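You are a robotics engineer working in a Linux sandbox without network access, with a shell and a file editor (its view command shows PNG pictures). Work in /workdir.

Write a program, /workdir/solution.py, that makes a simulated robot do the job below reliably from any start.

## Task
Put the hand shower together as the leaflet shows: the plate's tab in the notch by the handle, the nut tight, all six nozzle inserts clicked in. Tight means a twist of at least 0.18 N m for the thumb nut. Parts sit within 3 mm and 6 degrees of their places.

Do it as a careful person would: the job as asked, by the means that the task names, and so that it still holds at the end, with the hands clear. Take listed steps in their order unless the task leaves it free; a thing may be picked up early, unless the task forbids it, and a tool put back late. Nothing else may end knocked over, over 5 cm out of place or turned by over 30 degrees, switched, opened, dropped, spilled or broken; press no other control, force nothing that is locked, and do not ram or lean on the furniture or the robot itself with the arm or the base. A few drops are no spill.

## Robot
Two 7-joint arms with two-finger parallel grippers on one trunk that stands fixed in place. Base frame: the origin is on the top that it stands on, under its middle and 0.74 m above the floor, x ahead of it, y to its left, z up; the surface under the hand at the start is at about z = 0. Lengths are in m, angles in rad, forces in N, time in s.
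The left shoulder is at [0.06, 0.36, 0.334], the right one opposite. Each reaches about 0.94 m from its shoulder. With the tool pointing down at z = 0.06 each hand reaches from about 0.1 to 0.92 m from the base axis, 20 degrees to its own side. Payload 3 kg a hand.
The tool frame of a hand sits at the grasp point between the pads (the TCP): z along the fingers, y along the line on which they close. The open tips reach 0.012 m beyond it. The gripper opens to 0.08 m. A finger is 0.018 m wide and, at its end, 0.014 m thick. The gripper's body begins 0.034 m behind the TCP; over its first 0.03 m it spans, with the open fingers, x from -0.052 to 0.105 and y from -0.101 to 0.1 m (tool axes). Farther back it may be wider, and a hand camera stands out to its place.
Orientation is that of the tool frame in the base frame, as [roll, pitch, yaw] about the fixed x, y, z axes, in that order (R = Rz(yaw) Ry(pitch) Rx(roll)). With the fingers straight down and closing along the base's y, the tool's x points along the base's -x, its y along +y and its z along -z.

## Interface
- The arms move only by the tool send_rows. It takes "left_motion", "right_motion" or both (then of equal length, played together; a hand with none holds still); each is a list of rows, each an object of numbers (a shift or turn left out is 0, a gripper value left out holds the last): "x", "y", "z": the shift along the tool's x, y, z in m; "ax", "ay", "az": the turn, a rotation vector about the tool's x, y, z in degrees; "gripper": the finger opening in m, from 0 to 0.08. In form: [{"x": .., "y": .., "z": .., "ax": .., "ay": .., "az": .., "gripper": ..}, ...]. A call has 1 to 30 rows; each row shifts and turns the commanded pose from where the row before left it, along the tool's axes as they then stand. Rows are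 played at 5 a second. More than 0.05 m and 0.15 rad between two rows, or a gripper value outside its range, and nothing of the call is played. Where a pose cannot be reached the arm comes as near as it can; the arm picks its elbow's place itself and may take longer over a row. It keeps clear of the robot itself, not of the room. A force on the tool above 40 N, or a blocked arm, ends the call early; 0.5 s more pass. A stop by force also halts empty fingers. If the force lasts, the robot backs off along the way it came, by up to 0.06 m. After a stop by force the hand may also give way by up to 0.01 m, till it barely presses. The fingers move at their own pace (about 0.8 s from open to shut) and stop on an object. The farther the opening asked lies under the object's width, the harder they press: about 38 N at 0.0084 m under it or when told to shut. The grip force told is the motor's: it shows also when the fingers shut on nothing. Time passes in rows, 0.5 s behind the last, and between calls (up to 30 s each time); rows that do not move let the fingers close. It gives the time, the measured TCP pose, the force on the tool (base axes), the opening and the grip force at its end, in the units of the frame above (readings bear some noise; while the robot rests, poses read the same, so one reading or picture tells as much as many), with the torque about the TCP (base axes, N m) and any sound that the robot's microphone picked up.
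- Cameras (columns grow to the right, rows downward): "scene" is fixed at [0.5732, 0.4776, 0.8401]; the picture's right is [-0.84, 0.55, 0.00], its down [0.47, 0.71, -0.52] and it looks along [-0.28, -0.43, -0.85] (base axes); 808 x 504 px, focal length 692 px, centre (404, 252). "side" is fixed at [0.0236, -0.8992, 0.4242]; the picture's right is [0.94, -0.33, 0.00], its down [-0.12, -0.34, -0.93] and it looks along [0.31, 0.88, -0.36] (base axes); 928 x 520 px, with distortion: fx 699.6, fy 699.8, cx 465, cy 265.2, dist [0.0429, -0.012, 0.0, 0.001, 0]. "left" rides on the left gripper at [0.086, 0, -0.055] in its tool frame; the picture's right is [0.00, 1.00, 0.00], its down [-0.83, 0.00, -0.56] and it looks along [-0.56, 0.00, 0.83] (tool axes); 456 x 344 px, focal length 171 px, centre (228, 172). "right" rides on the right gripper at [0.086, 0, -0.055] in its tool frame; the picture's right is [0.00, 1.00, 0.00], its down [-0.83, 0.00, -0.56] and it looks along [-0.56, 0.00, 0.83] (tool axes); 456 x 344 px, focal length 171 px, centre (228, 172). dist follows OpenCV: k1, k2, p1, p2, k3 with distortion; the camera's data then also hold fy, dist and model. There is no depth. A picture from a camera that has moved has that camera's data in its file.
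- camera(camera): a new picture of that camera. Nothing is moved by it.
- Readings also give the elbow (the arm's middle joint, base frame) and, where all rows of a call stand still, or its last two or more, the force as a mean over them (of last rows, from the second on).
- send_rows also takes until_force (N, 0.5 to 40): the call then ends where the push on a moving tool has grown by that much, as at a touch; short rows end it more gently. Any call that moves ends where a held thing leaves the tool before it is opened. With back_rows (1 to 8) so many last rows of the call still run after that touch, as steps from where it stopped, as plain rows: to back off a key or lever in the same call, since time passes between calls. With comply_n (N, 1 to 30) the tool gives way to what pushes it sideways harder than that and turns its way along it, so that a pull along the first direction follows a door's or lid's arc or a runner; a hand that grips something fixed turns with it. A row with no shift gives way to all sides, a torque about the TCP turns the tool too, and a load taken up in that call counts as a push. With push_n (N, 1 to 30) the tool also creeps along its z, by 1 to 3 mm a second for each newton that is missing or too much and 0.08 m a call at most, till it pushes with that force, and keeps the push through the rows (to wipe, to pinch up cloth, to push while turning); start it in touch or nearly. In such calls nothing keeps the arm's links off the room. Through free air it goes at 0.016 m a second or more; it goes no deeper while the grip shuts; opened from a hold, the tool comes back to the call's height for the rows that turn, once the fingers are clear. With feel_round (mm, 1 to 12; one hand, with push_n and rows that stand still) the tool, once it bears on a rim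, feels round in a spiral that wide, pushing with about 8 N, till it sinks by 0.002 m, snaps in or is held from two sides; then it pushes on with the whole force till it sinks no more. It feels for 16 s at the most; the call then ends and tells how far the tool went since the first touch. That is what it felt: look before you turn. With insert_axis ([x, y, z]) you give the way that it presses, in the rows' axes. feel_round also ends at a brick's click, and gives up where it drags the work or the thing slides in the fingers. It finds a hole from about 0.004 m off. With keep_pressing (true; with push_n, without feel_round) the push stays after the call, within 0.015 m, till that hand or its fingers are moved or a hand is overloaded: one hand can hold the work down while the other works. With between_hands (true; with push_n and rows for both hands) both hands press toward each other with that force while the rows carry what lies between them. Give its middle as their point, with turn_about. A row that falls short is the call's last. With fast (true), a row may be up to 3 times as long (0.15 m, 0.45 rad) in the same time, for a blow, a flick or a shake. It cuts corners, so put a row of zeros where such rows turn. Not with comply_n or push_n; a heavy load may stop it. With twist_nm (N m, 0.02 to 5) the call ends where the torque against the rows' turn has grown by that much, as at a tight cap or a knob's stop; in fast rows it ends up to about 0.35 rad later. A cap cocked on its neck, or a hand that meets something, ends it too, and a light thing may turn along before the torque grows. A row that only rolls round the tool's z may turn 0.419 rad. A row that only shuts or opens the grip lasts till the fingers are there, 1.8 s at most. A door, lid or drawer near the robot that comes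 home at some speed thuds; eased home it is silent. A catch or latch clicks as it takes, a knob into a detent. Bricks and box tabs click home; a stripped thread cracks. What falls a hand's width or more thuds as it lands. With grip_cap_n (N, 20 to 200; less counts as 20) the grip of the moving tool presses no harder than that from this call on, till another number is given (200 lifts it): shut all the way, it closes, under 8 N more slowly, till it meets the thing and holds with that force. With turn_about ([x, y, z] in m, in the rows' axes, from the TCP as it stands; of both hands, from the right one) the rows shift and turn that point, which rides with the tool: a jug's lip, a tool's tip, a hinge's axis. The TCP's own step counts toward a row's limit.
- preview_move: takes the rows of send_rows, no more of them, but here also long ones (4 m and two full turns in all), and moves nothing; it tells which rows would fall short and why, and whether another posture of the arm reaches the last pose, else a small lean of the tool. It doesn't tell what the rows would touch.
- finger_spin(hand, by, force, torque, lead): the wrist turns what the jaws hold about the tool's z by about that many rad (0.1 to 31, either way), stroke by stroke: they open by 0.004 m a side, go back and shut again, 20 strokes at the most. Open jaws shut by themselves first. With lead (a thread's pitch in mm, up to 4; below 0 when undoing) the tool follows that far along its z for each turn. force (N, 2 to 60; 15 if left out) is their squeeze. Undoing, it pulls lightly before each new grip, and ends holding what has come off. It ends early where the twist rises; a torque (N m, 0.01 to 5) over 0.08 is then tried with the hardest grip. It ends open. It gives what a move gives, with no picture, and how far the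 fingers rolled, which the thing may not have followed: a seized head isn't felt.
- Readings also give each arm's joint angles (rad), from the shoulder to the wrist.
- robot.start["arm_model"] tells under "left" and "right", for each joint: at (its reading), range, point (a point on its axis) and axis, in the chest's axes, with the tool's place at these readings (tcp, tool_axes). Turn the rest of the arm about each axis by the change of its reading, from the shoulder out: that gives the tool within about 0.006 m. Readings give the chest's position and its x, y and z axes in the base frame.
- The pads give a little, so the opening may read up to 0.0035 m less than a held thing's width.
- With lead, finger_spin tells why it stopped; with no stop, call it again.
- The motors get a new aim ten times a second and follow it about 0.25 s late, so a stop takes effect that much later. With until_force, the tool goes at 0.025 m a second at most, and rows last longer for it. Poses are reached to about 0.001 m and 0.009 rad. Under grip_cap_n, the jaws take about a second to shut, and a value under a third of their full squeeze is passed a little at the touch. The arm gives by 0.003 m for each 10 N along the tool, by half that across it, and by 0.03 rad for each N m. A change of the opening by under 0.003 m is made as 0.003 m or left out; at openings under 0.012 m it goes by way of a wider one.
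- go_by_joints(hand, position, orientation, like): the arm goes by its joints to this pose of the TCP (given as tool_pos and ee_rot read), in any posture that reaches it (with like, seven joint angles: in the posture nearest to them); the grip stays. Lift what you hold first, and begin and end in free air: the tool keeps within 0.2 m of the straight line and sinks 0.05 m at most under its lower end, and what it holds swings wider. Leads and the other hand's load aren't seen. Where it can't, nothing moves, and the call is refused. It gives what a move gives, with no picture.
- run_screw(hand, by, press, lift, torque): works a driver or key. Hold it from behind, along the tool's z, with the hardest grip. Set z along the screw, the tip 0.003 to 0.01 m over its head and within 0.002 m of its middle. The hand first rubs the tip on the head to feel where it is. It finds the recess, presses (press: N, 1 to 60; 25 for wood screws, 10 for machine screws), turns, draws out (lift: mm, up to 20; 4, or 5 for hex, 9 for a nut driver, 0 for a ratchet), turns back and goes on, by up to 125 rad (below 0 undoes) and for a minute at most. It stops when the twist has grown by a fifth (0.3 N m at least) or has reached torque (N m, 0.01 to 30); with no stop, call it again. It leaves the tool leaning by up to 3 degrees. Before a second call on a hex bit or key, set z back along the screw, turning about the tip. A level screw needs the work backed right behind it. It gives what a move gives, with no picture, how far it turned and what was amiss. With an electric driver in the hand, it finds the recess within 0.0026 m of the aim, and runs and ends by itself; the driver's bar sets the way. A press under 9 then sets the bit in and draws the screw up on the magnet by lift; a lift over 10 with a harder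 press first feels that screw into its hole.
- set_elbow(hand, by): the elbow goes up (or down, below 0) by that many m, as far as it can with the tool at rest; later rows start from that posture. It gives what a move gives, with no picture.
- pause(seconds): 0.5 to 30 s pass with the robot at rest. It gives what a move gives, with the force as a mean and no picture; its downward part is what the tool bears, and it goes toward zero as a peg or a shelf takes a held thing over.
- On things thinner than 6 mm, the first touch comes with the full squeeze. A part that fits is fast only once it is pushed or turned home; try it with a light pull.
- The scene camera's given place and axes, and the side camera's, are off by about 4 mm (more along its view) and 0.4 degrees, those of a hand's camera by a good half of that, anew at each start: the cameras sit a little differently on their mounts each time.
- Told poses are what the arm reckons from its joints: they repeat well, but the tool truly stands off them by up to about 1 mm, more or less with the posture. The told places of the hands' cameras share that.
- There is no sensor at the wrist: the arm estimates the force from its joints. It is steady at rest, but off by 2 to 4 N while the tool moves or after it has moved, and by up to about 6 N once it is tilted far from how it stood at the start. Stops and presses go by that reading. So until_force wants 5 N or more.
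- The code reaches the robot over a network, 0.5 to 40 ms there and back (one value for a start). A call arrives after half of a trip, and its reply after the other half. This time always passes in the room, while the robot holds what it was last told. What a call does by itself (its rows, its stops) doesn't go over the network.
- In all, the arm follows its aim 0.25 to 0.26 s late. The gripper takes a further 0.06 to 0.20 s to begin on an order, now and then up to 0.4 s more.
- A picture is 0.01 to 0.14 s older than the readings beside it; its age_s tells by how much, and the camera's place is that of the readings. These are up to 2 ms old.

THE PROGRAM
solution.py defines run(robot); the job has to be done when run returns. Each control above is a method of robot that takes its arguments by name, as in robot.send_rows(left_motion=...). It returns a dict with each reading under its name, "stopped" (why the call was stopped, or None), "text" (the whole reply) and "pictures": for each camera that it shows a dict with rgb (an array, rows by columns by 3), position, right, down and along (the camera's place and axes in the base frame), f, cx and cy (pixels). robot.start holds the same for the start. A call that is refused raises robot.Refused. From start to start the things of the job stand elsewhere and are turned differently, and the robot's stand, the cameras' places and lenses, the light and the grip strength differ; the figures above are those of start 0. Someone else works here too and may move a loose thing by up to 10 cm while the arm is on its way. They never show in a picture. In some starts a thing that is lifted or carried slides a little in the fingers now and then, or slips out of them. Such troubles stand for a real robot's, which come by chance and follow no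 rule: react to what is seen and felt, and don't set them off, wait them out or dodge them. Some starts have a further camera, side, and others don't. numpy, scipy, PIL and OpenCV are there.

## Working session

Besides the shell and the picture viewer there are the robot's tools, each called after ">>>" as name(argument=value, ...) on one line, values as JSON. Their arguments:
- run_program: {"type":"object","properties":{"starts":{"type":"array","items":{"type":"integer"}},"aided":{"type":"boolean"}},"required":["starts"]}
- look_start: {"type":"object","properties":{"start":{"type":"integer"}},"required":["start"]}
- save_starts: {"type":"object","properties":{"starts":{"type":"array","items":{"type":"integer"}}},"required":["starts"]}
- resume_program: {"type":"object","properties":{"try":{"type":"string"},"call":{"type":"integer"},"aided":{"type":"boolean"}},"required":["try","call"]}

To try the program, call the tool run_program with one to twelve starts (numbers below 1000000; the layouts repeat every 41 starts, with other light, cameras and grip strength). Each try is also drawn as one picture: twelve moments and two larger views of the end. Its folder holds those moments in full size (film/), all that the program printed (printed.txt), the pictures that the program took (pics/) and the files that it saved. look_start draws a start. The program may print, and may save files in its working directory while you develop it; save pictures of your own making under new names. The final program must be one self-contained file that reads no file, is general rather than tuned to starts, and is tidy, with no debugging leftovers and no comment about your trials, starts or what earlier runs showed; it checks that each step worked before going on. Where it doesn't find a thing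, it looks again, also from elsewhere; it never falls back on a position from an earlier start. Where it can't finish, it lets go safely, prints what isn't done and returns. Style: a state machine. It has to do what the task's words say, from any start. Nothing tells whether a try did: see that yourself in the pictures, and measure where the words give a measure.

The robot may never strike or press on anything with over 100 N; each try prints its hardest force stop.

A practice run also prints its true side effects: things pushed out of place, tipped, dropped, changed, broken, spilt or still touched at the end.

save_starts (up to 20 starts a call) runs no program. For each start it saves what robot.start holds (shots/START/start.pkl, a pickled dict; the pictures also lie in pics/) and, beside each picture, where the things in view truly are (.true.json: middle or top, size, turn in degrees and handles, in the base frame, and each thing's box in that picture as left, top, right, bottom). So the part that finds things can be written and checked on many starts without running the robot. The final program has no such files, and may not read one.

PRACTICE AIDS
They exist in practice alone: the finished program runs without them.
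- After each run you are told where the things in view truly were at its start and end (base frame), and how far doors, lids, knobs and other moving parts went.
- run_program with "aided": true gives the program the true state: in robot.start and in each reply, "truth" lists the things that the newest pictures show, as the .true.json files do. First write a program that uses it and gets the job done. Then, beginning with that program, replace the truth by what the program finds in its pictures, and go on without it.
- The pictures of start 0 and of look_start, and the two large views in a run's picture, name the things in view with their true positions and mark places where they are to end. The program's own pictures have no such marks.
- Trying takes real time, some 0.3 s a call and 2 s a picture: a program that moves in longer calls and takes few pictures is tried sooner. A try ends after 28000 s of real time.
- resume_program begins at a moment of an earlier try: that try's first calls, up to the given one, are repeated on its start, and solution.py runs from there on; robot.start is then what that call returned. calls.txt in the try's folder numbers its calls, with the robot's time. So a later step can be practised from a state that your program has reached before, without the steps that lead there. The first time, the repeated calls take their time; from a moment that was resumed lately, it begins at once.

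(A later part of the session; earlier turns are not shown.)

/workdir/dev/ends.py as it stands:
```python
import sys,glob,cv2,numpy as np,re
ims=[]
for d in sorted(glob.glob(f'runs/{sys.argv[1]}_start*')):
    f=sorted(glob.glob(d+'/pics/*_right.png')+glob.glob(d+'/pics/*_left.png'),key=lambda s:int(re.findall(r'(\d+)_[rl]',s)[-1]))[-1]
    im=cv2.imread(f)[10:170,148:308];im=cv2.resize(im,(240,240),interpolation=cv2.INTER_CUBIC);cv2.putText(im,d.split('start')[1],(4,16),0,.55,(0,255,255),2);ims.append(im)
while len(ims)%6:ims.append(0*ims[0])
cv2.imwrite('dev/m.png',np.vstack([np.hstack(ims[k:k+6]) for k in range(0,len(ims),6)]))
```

>>> run_program(starts=[200,201,202,203,204,205,206,207,208,209,210,211])

```text
start 200: the program ran to its end; ended at 600 s after 458 calls; force stops 0; side effects: none; picture: runs/070_start200/film.png
truly, at the start (base frame, m): shower body middle [0.221, -0.272, 0.028], turned -76.0 degrees; flow disc middle [0.138, -0.067, 0.005], turned -72.0 degrees; rotor middle [0.278, 0.02, 0.006], turned -106.0 degrees; face plate middle [0.381, -0.014, 0.01], turned -93.0 degrees; spray ring middle [0.278, 0.089, 0.004], turned -105.0 degrees; nozzle insert middle [0.349, -0.425, 0.015], turned -90.0 degrees; nozzle insert middle [0.349, -0.48, 0.015], turned -90.0 degrees; nozzle insert middle [0.349, -0.535, 0.015], turned -90.0 degrees; nozzle insert middle [0.401, -0.425, 0.015], turned -90.0 degrees; nozzle insert middle [0.401, -0.48, 0.015], turned -90.0 degrees; nozzle insert middle [0.401, -0.535, 0.015], turned -90.0 degrees; thumb nut middle [0.134, -0.469, 0.006], turned -114.0 degrees; leaflet middle [0.61, -0.149, 0.133], turned -87.0 degrees
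truly, at the end (base frame, m): shower body middle [0.31, 0.038, 0.028], turned -84.0 degrees; flow disc middle [0.304, 0.111, 0.017], turned -156.0 degrees; rotor middle [0.304, 0.111, 0.027], turned -160.0 degrees; face plate middle [0.304, 0.107, 0.04], turned -85.0 degrees; spray ring middle [0.304, 0.111, 0.044], turned 149.0 degrees; nozzle insert middle [0.342, 0.114, 0.041], turned 100.0 degrees; nozzle insert middle [0.266, 0.107, 0.041], turned 35.0 degrees; nozzle insert middle [0.32, 0.145, 0.041], turned 8.0 degrees; nozzle insert middle [0.326, 0.08, 0.041], turned -10.0 degrees; nozzle insert middle [0.288, 0.076, 0.041], turned -69.0 degrees; nozzle insert middle [0.282, 0.142, 0.041], turned 36.0 degrees; thumb nut middle [0.303, 0.111, 0.055], turned -90.0 degrees
pick: no grip on the flow disc: the fingers are 0.000 apart
pick: the flow disc is no longer there
flow disc fitted
rotor fitted
face plate fitted
spray ring fitted
thumb nut fitted
nozzle insert fitted
nozzle insert fitted
nozzle insert fitted
nozzle insert fitted
nozzle insert fitted
nozzle insert fitted
The hand shower is put together.

start 201: the program ran to its end; ended at 629 s after 485 calls; force stops 0; side effects: none; picture: runs/070_start201/film.png
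truly, at the start (base frame, m): shower body middle [0.244, -0.297, 0.028], turned -84.0 degrees; flow disc middle [0.14, -0.106, 0.005], turned -92.0 degrees; rotor middle [0.209, -0.022, 0.006], turned -110.0 degrees; face plate middle [0.351, 0.044, 0.01], turned -74.0 degrees; spray ring middle [0.136, 0.186, 0.004], turned -67.0 degrees; nozzle insert middle [0.349, -0.375, 0.015], turned -90.0 degrees; nozzle insert middle [0.349, -0.43, 0.015], turned -90.0 degrees; nozzle insert middle [0.349, -0.485, 0.015], turned -90.0 degrees; nozzle insert middle [0.401, -0.375, 0.015], turned -90.0 degrees; nozzle insert middle [0.401, -0.43, 0.015], turned -90.0 degrees; nozzle insert middle [0.401, -0.485, 0.015], turned -90.0 degrees; thumb nut middle [0.142, -0.473, 0.006], turned -78.0 degrees; leaflet middle [0.56, -0.206, 0.133], turned -93.0 degrees
truly, at the end (base frame, m): shower body middle [0.294, 0.039, 0.028], turned -99.0 degrees; face plate middle [0.304, 0.109, 0.04], turned -98.0 degrees; spray ring middle [0.304, 0.112, 0.044], turned -26.0 degrees; nozzle insert middle [0.319, 0.077, 0.041], turned 81.0 degrees; nozzle insert middle [0.267, 0.117, 0.041], turned -68.0 degrees; nozzle insert middle [0.328, 0.142, 0.041], turned -24.0 degrees; nozzle insert middle [0.342, 0.107, 0.041], turned -113.0 degrees; nozzle insert middle [0.281, 0.082, 0.041], turned -69.0 degrees; nozzle insert middle [0.291, 0.147, 0.041], turned 11.0 degrees; thumb nut middle [0.305, 0.112, 0.055], turned -49.0 degrees
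flow disc fitted
rotor fitted
face plate fitted
spray ring fitted
thumb nut fitted
nozzle insert fitted
nozzle insert fitted
nozzle insert fitted
nozzle insert fitted
nozzle insert fitted
nozzle insert fitted
The hand shower is put together.

start 202: the program ran to its end; ended at 594 s after 454 calls; force stops 0; side effects: none; picture: runs/070_start202/film.png
truly, at the start (base frame, m): shower body middle [0.223, -0.29, 0.028], turned -81.0 degrees; flow disc middle [0.166, -0.012, 0.005], turned -80.0 degrees; rotor middle [0.081, 0.048, 0.006], turned -101.0 degrees; face plate middle [0.347, 0.044, 0.01], turned -66.0 degrees; spray ring middle [0.231, 0.095, 0.004], turned -107.0 degrees; nozzle insert middle [0.349, -0.375, 0.015], turned -90.0 degrees; nozzle insert middle [0.349, -0.43, 0.015], turned -90.0 degrees; nozzle insert middle [0.349, -0.485, 0.015], turned -90.0 degrees; nozzle insert middle [0.401, -0.375, 0.015], turned -90.0 degrees; nozzle insert middle [0.401, -0.43, 0.015], turned -90.0 degrees; nozzle insert middle [0.401, -0.485, 0.015], turned -90.0 degrees; thumb nut middle [0.202, -0.495, 0.006], turned -82.0 degrees; leaflet middle [0.545, -0.073, 0.133], turned -93.0 degrees
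truly, at the end (base frame, m): shower body middle [0.284, 0.042, 0.028], turned -101.0 degrees; face plate middle [0.297, 0.111, 0.04], turned -100.0 degrees; spray ring middle [0.298, 0.114, 0.044], turned -77.0 degrees; nozzle insert middle [0.335, 0.107, 0.041], turned -176.0 degrees; nozzle insert middle [0.311, 0.078, 0.041], turned 109.0 degrees; nozzle insert middle [0.285, 0.15, 0.041], turned 7.0 degrees; nozzle insert middle [0.322, 0.143, 0.041], turned -55.0 degrees; nozzle insert middle [0.273, 0.085, 0.04], turned 50.0 degrees; nozzle insert middle [0.26, 0.121, 0.041], turned 66.0 degrees; thumb nut middle [0.298, 0.114, 0.055], turned 167.0 degrees
flow disc fitted
rotor fitted
face plate fitted
spray ring fitted
thumb nut fitted
nozzle insert fitted
nozzle insert fitted
nozzle insert fitted
nozzle insert fitted
nozzle insert fitted
nozzle insert fitted
The hand shower is put together.

start 203: the program ran to its end; ended at 632 s after 473 calls; force stops 0; side effects: none; picture: runs/070_start203/film.png
truly, at the start (base frame, m): shower body middle [0.231, -0.274, 0.028], turned -98.0 degrees; flow disc middle [0.163, -0.076, 0.005], turned -103.0 degrees; rotor middle [0.092, 0.046, 0.006], turned -58.0 degrees; face plate middle [0.347, -0.018, 0.01], turned -65.0 degrees; spray ring middle [0.199, 0.073, 0.004], turned -99.0 degrees; nozzle insert middle [0.349, -0.375, 0.015], turned -90.0 degrees; nozzle insert middle [0.349, -0.43, 0.015], turned -90.0 degrees; nozzle insert middle [0.349, -0.485, 0.015], turned -90.0 degrees; nozzle insert middle [0.401, -0.375, 0.015], turned -90.0 degrees; nozzle insert middle [0.401, -0.43, 0.015], turned -90.0 degrees; nozzle insert middle [0.401, -0.485, 0.015], turned -90.0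 degrees; thumb nut middle [0.166, -0.458, 0.006], turned -76.0 degrees; leaflet middle [0.583, -0.095, 0.133], turned -80.0 degrees
truly, at the end (base frame, m): shower body middle [0.284, 0.038, 0.028], turned -104.0 degrees; rotor middle [0.302, 0.109, 0.027], turned 178.0 degrees; face plate middle [0.301, 0.106, 0.04], turned -104.0 degrees; spray ring middle [0.303, 0.109, 0.044], turned -144.0 degrees; nozzle insert middle [0.312, 0.073, 0.041], turned 90.0 degrees; nozzle insert middle [0.275, 0.082, 0.041], turned 135.0 degrees; nozzle insert middle [0.292, 0.146, 0.041], turned -15.0 degrees; nozzle insert middle [0.339, 0.1, 0.041], turned 31.0 degrees; nozzle insert middle [0.328, 0.136, 0.041], turned -104.0 degrees; nozzle insert middle [0.265, 0.118, 0.041], turned 61.0 degrees; thumb nut middle [0.301, 0.109, 0.055], turned -86.0 degrees
flow disc fitted
rotor fitted
face plate fitted
spray ring fitted
thumb nut fitted
nozzle insert fitted
nozzle insert fitted
nozzle insert fitted
nozzle insert fitted
nozzle insert fitted
nozzle insert fitted
The hand shower is put together.

start 204: the program ran to its end; ended at 954 s after 708 calls; force stops 0; side effects: none; picture: runs/070_start204/film.png
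truly, at the start (base frame, m): shower body middle [0.203, -0.268, 0.028], turned -85.0 degrees; flow disc middle [0.179, -0.07, 0.005], turned -69.0 degrees; rotor middle [0.124, 0.027, 0.006], turned -125.0 degrees; face plate middle [0.347, 0.031, 0.01], turned -85.0 degrees; spray ring middle [0.144, 0.136, 0.004], turned -128.0 degrees; nozzle insert middle [0.299, -0.375, 0.015], turned -90.0 degrees; nozzle insert middle [0.299, -0.43, 0.015], turned -90.0 degrees; nozzle insert middle [0.299, -0.485, 0.015], turned -90.0 degrees; nozzle insert middle [0.351, -0.375, 0.015], turned -90.0 degrees; nozzle insert middle [0.351, -0.43, 0.015], turned -90.0 degrees; nozzle insert middle [0.351, -0.485, 0.015], turned -90.0 degrees; thumb nut middle [0.145, -0.53, 0.006], turned -93.0 degrees; leaflet middle [0.536, -0.245, 0.133], turned -94.0 degrees
truly, at the end (base frame, m): shower body middle [0.281, 0.039, 0.028], turned -106.0 degrees; rotor middle [0.301, 0.109, 0.027], turned 92.0 degrees; face plate middle [0.3, 0.106, 0.04], turned -106.0 degrees; spray ring middle [0.301, 0.109, 0.044], turned 126.0 degrees; nozzle insert middle [0.337, 0.099, 0.041], turned -106.0 degrees; nozzle insert middle [0.31, 0.072, 0.041], turned 138.0 degrees; nozzle insert middle [0.291, 0.146, 0.041], turned -152.0 degrees; nozzle insert middle [0.328, 0.135, 0.041], turned 60.0 degrees; nozzle insert middle [0.273, 0.083, 0.041], turned -147.0 degrees; nozzle insert middle [0.264, 0.12, 0.041], turned 41.0 degrees; thumb nut middle [0.3, 0.11, 0.055], turned 131.0 degrees
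flow disc fitted
put_on_stud: the rotor does not go down
put_on_stud: the rotor does not go down
rotor fitted
face plate fitted
spray ring fitted
lift_out: no grip on the thumb nut: the fingers are 0.000 apart
lift_out: the thumb nut is no longer there
the thumb nut is not in sight
thumb nut fitted
nozzle insert fitted
nozzle insert fitted
nozzle insert fitted
nozzle insert fitted
nozzle insert fitted
put_in_hole: the nozzle insert left the fingers
the nozzle insert is not in its place
the nozzle insert lay tilted by 180 degrees
the nozzle insert lay tilted by 180 degrees
the nozzle insert lay tilted by 60 degrees
nozzle insert fitted
The hand shower is put together.

start 205: the program ran to its end; ended at 689 s after 540 calls; force stops 0; side effects: none; picture: runs/070_start205/film.png
truly, at the start (base frame, m): shower body middle [0.19, -0.091, 0.028], turned -67.0 degrees; flow disc middle [0.197, 0.118, 0.005], turned -68.0 degrees; rotor middle [0.099, 0.207, 0.006], turned -75.0 degrees; face plate middle [0.346, 0.177, 0.01], turned -63.0 degrees; spray ring middle [0.336, 0.31, 0.004], turned -118.0 degrees; nozzle insert middle [0.349, -0.225, 0.015], turned -90.0 degrees; nozzle insert middle [0.349, -0.28, 0.015], turned -90.0 degrees; nozzle insert middle [0.349, -0.335, 0.015], turned -90.0 degrees; nozzle insert middle [0.401, -0.225, 0.015], turned -90.0 degrees; nozzle insert middle [0.401, -0.28, 0.015], turned -90.0 degrees; nozzle insert middle [0.401, -0.335, 0.015], turned -90.0 degrees; thumb nut middle [0.255, -0.373, 0.006], turned -75.0 degrees; leaflet middle [0.561, -0.108, 0.133], turned -85.0 degrees
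truly, at the end (base frame, m): shower body middle [0.301, 0.134, 0.028], turned -126.0 degrees; flow disc middle [0.344, 0.193, 0.017], turned -111.0 degrees; face plate middle [0.342, 0.191, 0.04], turned -125.0 degrees; spray ring middle [0.344, 0.194, 0.044], turned -61.0 degrees; nozzle insert middle [0.378, 0.21, 0.041], turned 38.0 degrees; nozzle insert middle [0.34, 0.156, 0.041], turned -5.0 degrees; nozzle insert middle [0.313, 0.216, 0.041], turned -139.0 degrees; nozzle insert middle [0.347, 0.232, 0.041], turned 40.0 degrees; nozzle insert middle [0.375, 0.172, 0.041], turned -81.0 degrees; nozzle insert middle [0.309, 0.178, 0.041], turned 101.0 degrees; thumb nut middle [0.344, 0.193, 0.055], turned -48.0 degrees
flow disc fitted
rotor fitted
face plate fitted
spray ring fitted
the handle is out of reach
thumb nut fitted
nozzle insert fitted
nozzle insert fitted
nozzle insert fitted
nozzle insert fitted
nozzle insert fitted
nozzle insert fitted
The hand shower is put together.

start 206: the program ran to its end; ended at 550 s after 425 calls; force stops 0; side effects: none; picture: runs/070_start206/film.png
truly, at the start (base frame, m): shower body middle [0.227, -0.261, 0.028], turned -93.0 degrees; flow disc middle [0.109, -0.134, 0.005], turned -118.0 degrees; rotor middle [0.137, -0.061, 0.006], turned -59.0 degrees; face plate middle [0.352, -0.022, 0.01], turned -70.0 degrees; spray ring middle [0.186, 0.015, 0.004], turned -86.0 degrees; nozzle insert middle [0.349, -0.425, 0.015], turned -90.0 degrees; nozzle insert middle [0.349, -0.48, 0.015], turned -90.0 degrees; nozzle insert middle [0.349, -0.535, 0.015], turned -90.0 degrees; nozzle insert middle [0.401, -0.425, 0.015], turned -90.0 degrees; nozzle insert middle [0.401,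 -0.48, 0.015], turned -90.0 degrees; nozzle insert middle [0.401, -0.535, 0.015], turned -90.0 degrees; thumb nut middle [0.236, -0.49, 0.006], turned -104.0 degrees; leaflet middle [0.567, -0.184, 0.133], turned -93.0 degrees
truly, at the end (base frame, m): shower body middle [0.283, 0.043, 0.028], turned -107.0 degrees; flow disc middle [0.304, 0.113, 0.017], turned -86.0 degrees; rotor middle [0.304, 0.113, 0.027], turned -71.0 degrees; face plate middle [0.303, 0.109, 0.04], turned -108.0 degrees; spray ring middle [0.304, 0.112, 0.044], turned -135.0 degrees; nozzle insert middle [0.312, 0.075, 0.041], turned 87.0 degrees; nozzle insert middle [0.297, 0.149, 0.041], turned -19.0 degrees; nozzle insert middle [0.34, 0.1, 0.041], turned 74.0 degrees; nozzle insert middle [0.276, 0.087, 0.041], turned -79.0 degrees; nozzle insert middle [0.268, 0.124, 0.041], turned 42.0 degrees; nozzle insert middle [0.333, 0.137, 0.041], turned -62.0 degrees; thumb nut middle [0.304, 0.112, 0.055], turned 63.0 degrees
flow disc fitted
rotor fitted
face plate fitted
spray ring fitted
thumb nut fitted
nozzle insert fitted
nozzle insert fitted
nozzle insert fitted
nozzle insert fitted
nozzle insert fitted
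nozzle insert fitted
The hand shower is put together.

start 207: the program ran to its end; ended at 703 s after 541 calls; force stops 0; side effects: none; picture: runs/070_start207/film.png
truly, at the start (base frame, m): shower body middle [0.203, -0.208, 0.028], turned -90.0 degrees; flow disc middle [0.205, 0.03, 0.005], turned -102.0 degrees; rotor middle [0.113, 0.091, 0.006], turned -90.0 degrees; face plate middle [0.339, 0.073, 0.01], turned -102.0 degrees; spray ring middle [0.396, 0.209, 0.004], turned -98.0 degrees; nozzle insert middle [0.349, -0.325, 0.015], turned -90.0 degrees; nozzle insert middle [0.349, -0.38, 0.015], turned -90.0 degrees; nozzle insert middle [0.349, -0.435, 0.015], turned -90.0 degrees; nozzle insert middle [0.401, -0.325, 0.015], turned -90.0 degrees; nozzle insert middle [0.401, -0.38, 0.015], turned -90.0 degrees; nozzle insert middle [0.401, -0.435, 0.015], turned -90.0 degrees; thumb nut middle [0.214, -0.471, 0.006], turned -109.0 degrees; leaflet middle [0.602, -0.082, 0.133], turned -93.0 degrees
truly, at the end (base frame, m): shower body middle [0.28, 0.045, 0.028], turned -110.0 degrees; flow disc middle [0.304, 0.113, 0.017], turned -118.0 degrees; rotor middle [0.304, 0.113, 0.027], turned -63.0 degrees; face plate middle [0.304, 0.11, 0.04], turned -111.0 degrees; spray ring middle [0.305, 0.114, 0.044], turned -177.0 degrees; nozzle insert middle [0.27, 0.127, 0.041], turned -125.0 degrees; nozzle insert middle [0.335, 0.137, 0.041], turned 130.0 degrees; nozzle insert middle [0.311, 0.076, 0.041], turned 98.0 degrees; nozzle insert middle [0.276, 0.09, 0.041], turned -110.0 degrees; nozzle insert middle [0.299, 0.151, 0.041], turned 84.0 degrees; nozzle insert middle [0.34, 0.1, 0.041], turned 24.0 degrees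; thumb nut middle [0.305, 0.113, 0.055], turned 108.0 degrees
flow disc fitted
rotor fitted
face plate fitted
spray ring fitted
pick: no grip on the thumb nut: the fingers are 0.000 apart
pick: the thumb nut is no longer there
thumb nut fitted
nozzle insert fitted
nozzle insert fitted
nozzle insert fitted
nozzle insert fitted
nozzle insert fitted
nozzle insert fitted
The hand shower is put together.

start 208: the program ran to its end; ended at 571 s after 440 calls; force stops 0; side effects: none; picture: runs/070_start208/film.png
truly, at the start (base frame, m): shower body middle [0.239, -0.318, 0.028], turned -94.0 degrees; flow disc middle [0.186, -0.105, 0.005], turned -85.0 degrees; rotor middle [0.231, -0.03, 0.006], turned -62.0 degrees; face plate middle [0.376, -0.072, 0.01], turned -75.0 degrees; spray ring middle [0.374, 0.094, 0.004], turned -127.0 degrees; nozzle insert middle [0.349, -0.425, 0.015], turned -90.0 degrees; nozzle insert middle [0.349, -0.48, 0.015], turned -90.0 degrees; nozzle insert middle [0.349, -0.535, 0.015], turned -90.0 degrees; nozzle insert middle [0.401, -0.425, 0.015], turned -90.0 degrees; nozzle insert middle [0.401, -0.48, 0.015], turned -90.0 degrees; nozzle insert middle [0.401, -0.535, 0.015], turned -90.0 degrees; thumb nut middle [0.14, -0.555, 0.006], turned -61.0 degrees; leaflet middle [0.595, -0.285, 0.133], turned -88.0 degrees
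truly, at the end (base frame, m): shower body middle [0.29, 0.041, 0.028], turned -98.0 degrees; flow disc middle [0.301, 0.113, 0.017], turned -89.0 degrees; rotor middle [0.301, 0.113, 0.027], turned -110.0 degrees; face plate middle [0.3, 0.111, 0.04], turned -97.0 degrees; spray ring middle [0.301, 0.114, 0.044], turned -170.0 degrees; nozzle insert middle [0.263, 0.119, 0.041], turned -98.0 degrees; nozzle insert middle [0.324, 0.144, 0.041], turned -67.0 degrees; nozzle insert middle [0.316, 0.079, 0.041], turned 8.0 degrees; nozzle insert middle [0.278, 0.084, 0.041], turned -94.0 degrees; nozzle insert middle [0.286, 0.149, 0.041], turned 8.0 degrees; nozzle insert middle [0.339, 0.109, 0.041], turned 68.0 degrees; thumb nut middle [0.301, 0.114, 0.055], turned -4.0 degrees
flow disc fitted
rotor fitted
face plate fitted
spray ring fitted
thumb nut fitted
nozzle insert fitted
nozzle insert fitted
nozzle insert fitted
nozzle insert fitted
nozzle insert fitted
nozzle insert fitted
The hand shower is put together.

start 209: the program ran to its end; ended at 602 s after 453 calls; force stops 0; side effects: none; picture: runs/070_start209/film.png
truly, at the start (base frame, m): shower body middle [0.253, -0.334, 0.028], turned -90.0 degrees; flow disc middle [0.142, -0.063, 0.005], turned -60.0 degrees; rotor middle [0.182, 0.027, 0.006], turned -76.0 degrees; face plate middle [0.353, -0.034, 0.01], turned -56.0 degrees; spray ring middle [0.269, 0.098, 0.004], turned -114.0 degrees; nozzle insert middle [0.349, -0.425, 0.015], turned -90.0 degrees; nozzle insert middle [0.349, -0.48, 0.015], turned -90.0 degrees; nozzle insert middle [0.349, -0.535, 0.015], turned -90.0 degrees; nozzle insert middle [0.401, -0.425, 0.015], turned -90.0 degrees; nozzle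 insert middle [0.401, -0.48, 0.015], turned -90.0 degrees; nozzle insert middle [0.401, -0.535, 0.015], turned -90.0 degrees; thumb nut middle [0.147, -0.51, 0.006], turned -108.0 degrees; leaflet middle [0.604, -0.224, 0.133], turned -91.0 degrees
truly, at the end (base frame, m): shower body middle [0.292, 0.042, 0.028], turned -95.0 degrees; flow disc middle [0.299, 0.114, 0.017], turned -6.0 degrees; rotor middle [0.299, 0.114, 0.027], turned -141.0 degrees; face plate middle [0.299, 0.111, 0.04], turned -96.0 degrees; spray ring middle [0.3, 0.115, 0.044], turned -146.0 degrees; nozzle insert middle [0.315, 0.08, 0.041], turned 114.0 degrees; nozzle insert middle [0.261, 0.119, 0.041], turned -80.0 degrees; nozzle insert middle [0.321, 0.146, 0.041], turned -50.0 degrees; nozzle insert middle [0.337, 0.111, 0.041], turned 54.0 degrees; nozzle insert middle [0.277, 0.084, 0.041], turned -5.0 degrees; nozzle insert middle [0.283, 0.149, 0.041], turned 10.0 degrees; thumb nut middle [0.299, 0.115, 0.055], turned -60.0 degrees
flow disc fitted
rotor fitted
face plate fitted
spray ring fitted
lift_out: no grip on the thumb nut: the fingers are 0.000 apart
lift_out: the thumb nut is no longer there
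thumb nut fitted
nozzle insert fitted
nozzle insert fitted
nozzle insert fitted
nozzle insert fitted
nozzle insert fitted
nozzle insert fitted
The hand shower is put together.

start 210: the program ran to its end; ended at 610 s after 461 calls; force stops 0; side effects: none; picture: runs/070_start210/film.png
truly, at the start (base frame, m): shower body middle [0.233, -0.307, 0.028], turned -85.0 degrees; flow disc middle [0.258, -0.046, 0.005], turned -105.0 degrees; rotor middle [0.113, 0.033, 0.006], turned -76.0 degrees; face plate middle [0.402, 0.017, 0.01], turned -86.0 degrees; spray ring middle [0.221, 0.071, 0.004], turned -105.0 degrees; nozzle insert middle [0.349, -0.375, 0.015], turned -90.0 degrees; nozzle insert middle [0.349, -0.43, 0.015], turned -90.0 degrees; nozzle insert middle [0.349, -0.485, 0.015], turned -90.0 degrees; nozzle insert middle [0.401, -0.375, 0.015], turned -90.0 degrees; nozzle insert middle [0.401, -0.43, 0.015], turned -90.0 degrees; nozzle insert middle [0.401, -0.485, 0.015], turned -90.0 degrees; thumb nut middle [0.122, -0.49, 0.006], turned -108.0 degrees; leaflet middle [0.586, -0.193, 0.133], turned -91.0 degrees
truly, at the end (base frame, m): shower body middle [0.295, 0.035, 0.028], turned -99.0 degrees; flow disc middle [0.307, 0.108, 0.017], turned -90.0 degrees; rotor middle [0.307, 0.108, 0.027], turned -105.0 degrees; face plate middle [0.306, 0.104, 0.04], turned -99.0 degrees; spray ring middle [0.307, 0.108, 0.044], turned -151.0 degrees; nozzle insert middle [0.321, 0.072, 0.041], turned 82.0 degrees; nozzle insert middle [0.269, 0.114, 0.041], turned -99.0 degrees; nozzle insert middle [0.331, 0.138, 0.041], turned 8.0 degrees; nozzle insert middle [0.344, 0.102, 0.041], turned -98.0 degrees; nozzle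 insert middle [0.283, 0.078, 0.041], turned -84.0 degrees; nozzle insert middle [0.293, 0.143, 0.041], turned 7.0 degrees; thumb nut middle [0.307, 0.107, 0.055], turned -85.0 degrees
flow disc fitted
rotor fitted
face plate fitted
spray ring fitted
thumb nut fitted
nozzle insert fitted
nozzle insert fitted
nozzle insert fitted
nozzle insert fitted
nozzle insert fitted
nozzle insert fitted
The hand shower is put together.

start 211: the program ran to its end; ended at 688 s after 533 calls; force stops 0; side effects: none; picture: runs/070_start211/film.png
truly, at the start (base frame, m): shower body middle [0.2, -0.258, 0.028], turned -90.0 degrees; flow disc middle [0.225, -0.067, 0.005], turned -124.0 degrees; rotor middle [0.144, -0.048, 0.006], turned -70.0 degrees; face plate middle [0.359, 0.042, 0.01], turned -80.0 degrees; spray ring middle [0.218, 0.141, 0.004], turned -103.0 degrees; nozzle insert middle [0.349, -0.375, 0.015], turned -90.0 degrees; nozzle insert middle [0.349, -0.43, 0.015], turned -90.0 degrees; nozzle insert middle [0.349, -0.485, 0.015], turned -90.0 degrees; nozzle insert middle [0.401, -0.375, 0.015], turned -90.0 degrees; nozzle insert middle [0.401, -0.43, 0.015], turned -90.0 degrees; nozzle insert middle [0.401, -0.485, 0.015], turned -90.0 degrees; thumb nut middle [0.212, -0.428, 0.006], turned -65.0 degrees; leaflet middle [0.561, -0.048, 0.133], turned -95.0 degrees
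truly, at the end (base frame, m): shower body middle [0.275, 0.041, 0.028], turned -107.0 degrees; flow disc middle [0.296, 0.111, 0.017], turned -54.0 degrees; rotor middle [0.296, 0.111, 0.027], turned -15.0 degrees; face plate middle [0.295, 0.108, 0.04], turned -107.0 degrees; spray ring middle [0.297, 0.111, 0.044], turned 25.0 degrees; nozzle insert middle [0.333, 0.1, 0.041], turned -96.0 degrees; nozzle insert middle [0.305, 0.074, 0.041], turned 101.0 degrees; nozzle insert middle [0.26, 0.122, 0.041], turned -5.0 degrees; nozzle insert middle [0.324, 0.137, 0.041], turned -80.0 degrees; nozzle insert middle [0.288, 0.148, 0.041], turned 0.0 degrees; nozzle insert middle [0.268, 0.085, 0.041], turned -60.0 degrees; thumb nut middle [0.296, 0.111, 0.055], turned -108.0 degrees
the flow disc left the fingers
the flow disc is not in its place
pick: the fingers do not get round the flow disc
pick: the flow disc is no longer there
flow disc fitted
rotor fitted
face plate fitted
put_on_stud: the spray ring left the fingers
the spray ring is not in its place
spray ring fitted
thumb nut fitted
nozzle insert fitted
nozzle insert fitted
nozzle insert fitted
nozzle insert fitted
nozzle insert fitted
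nozzle insert fitted
The hand shower is put together.
```

```bash
cd /workdir && python3 dev/ends.py 070 && ls runs/070_start200
```

```text
calls.txt
film
film.png
pics
printed.txt
solution.py
```

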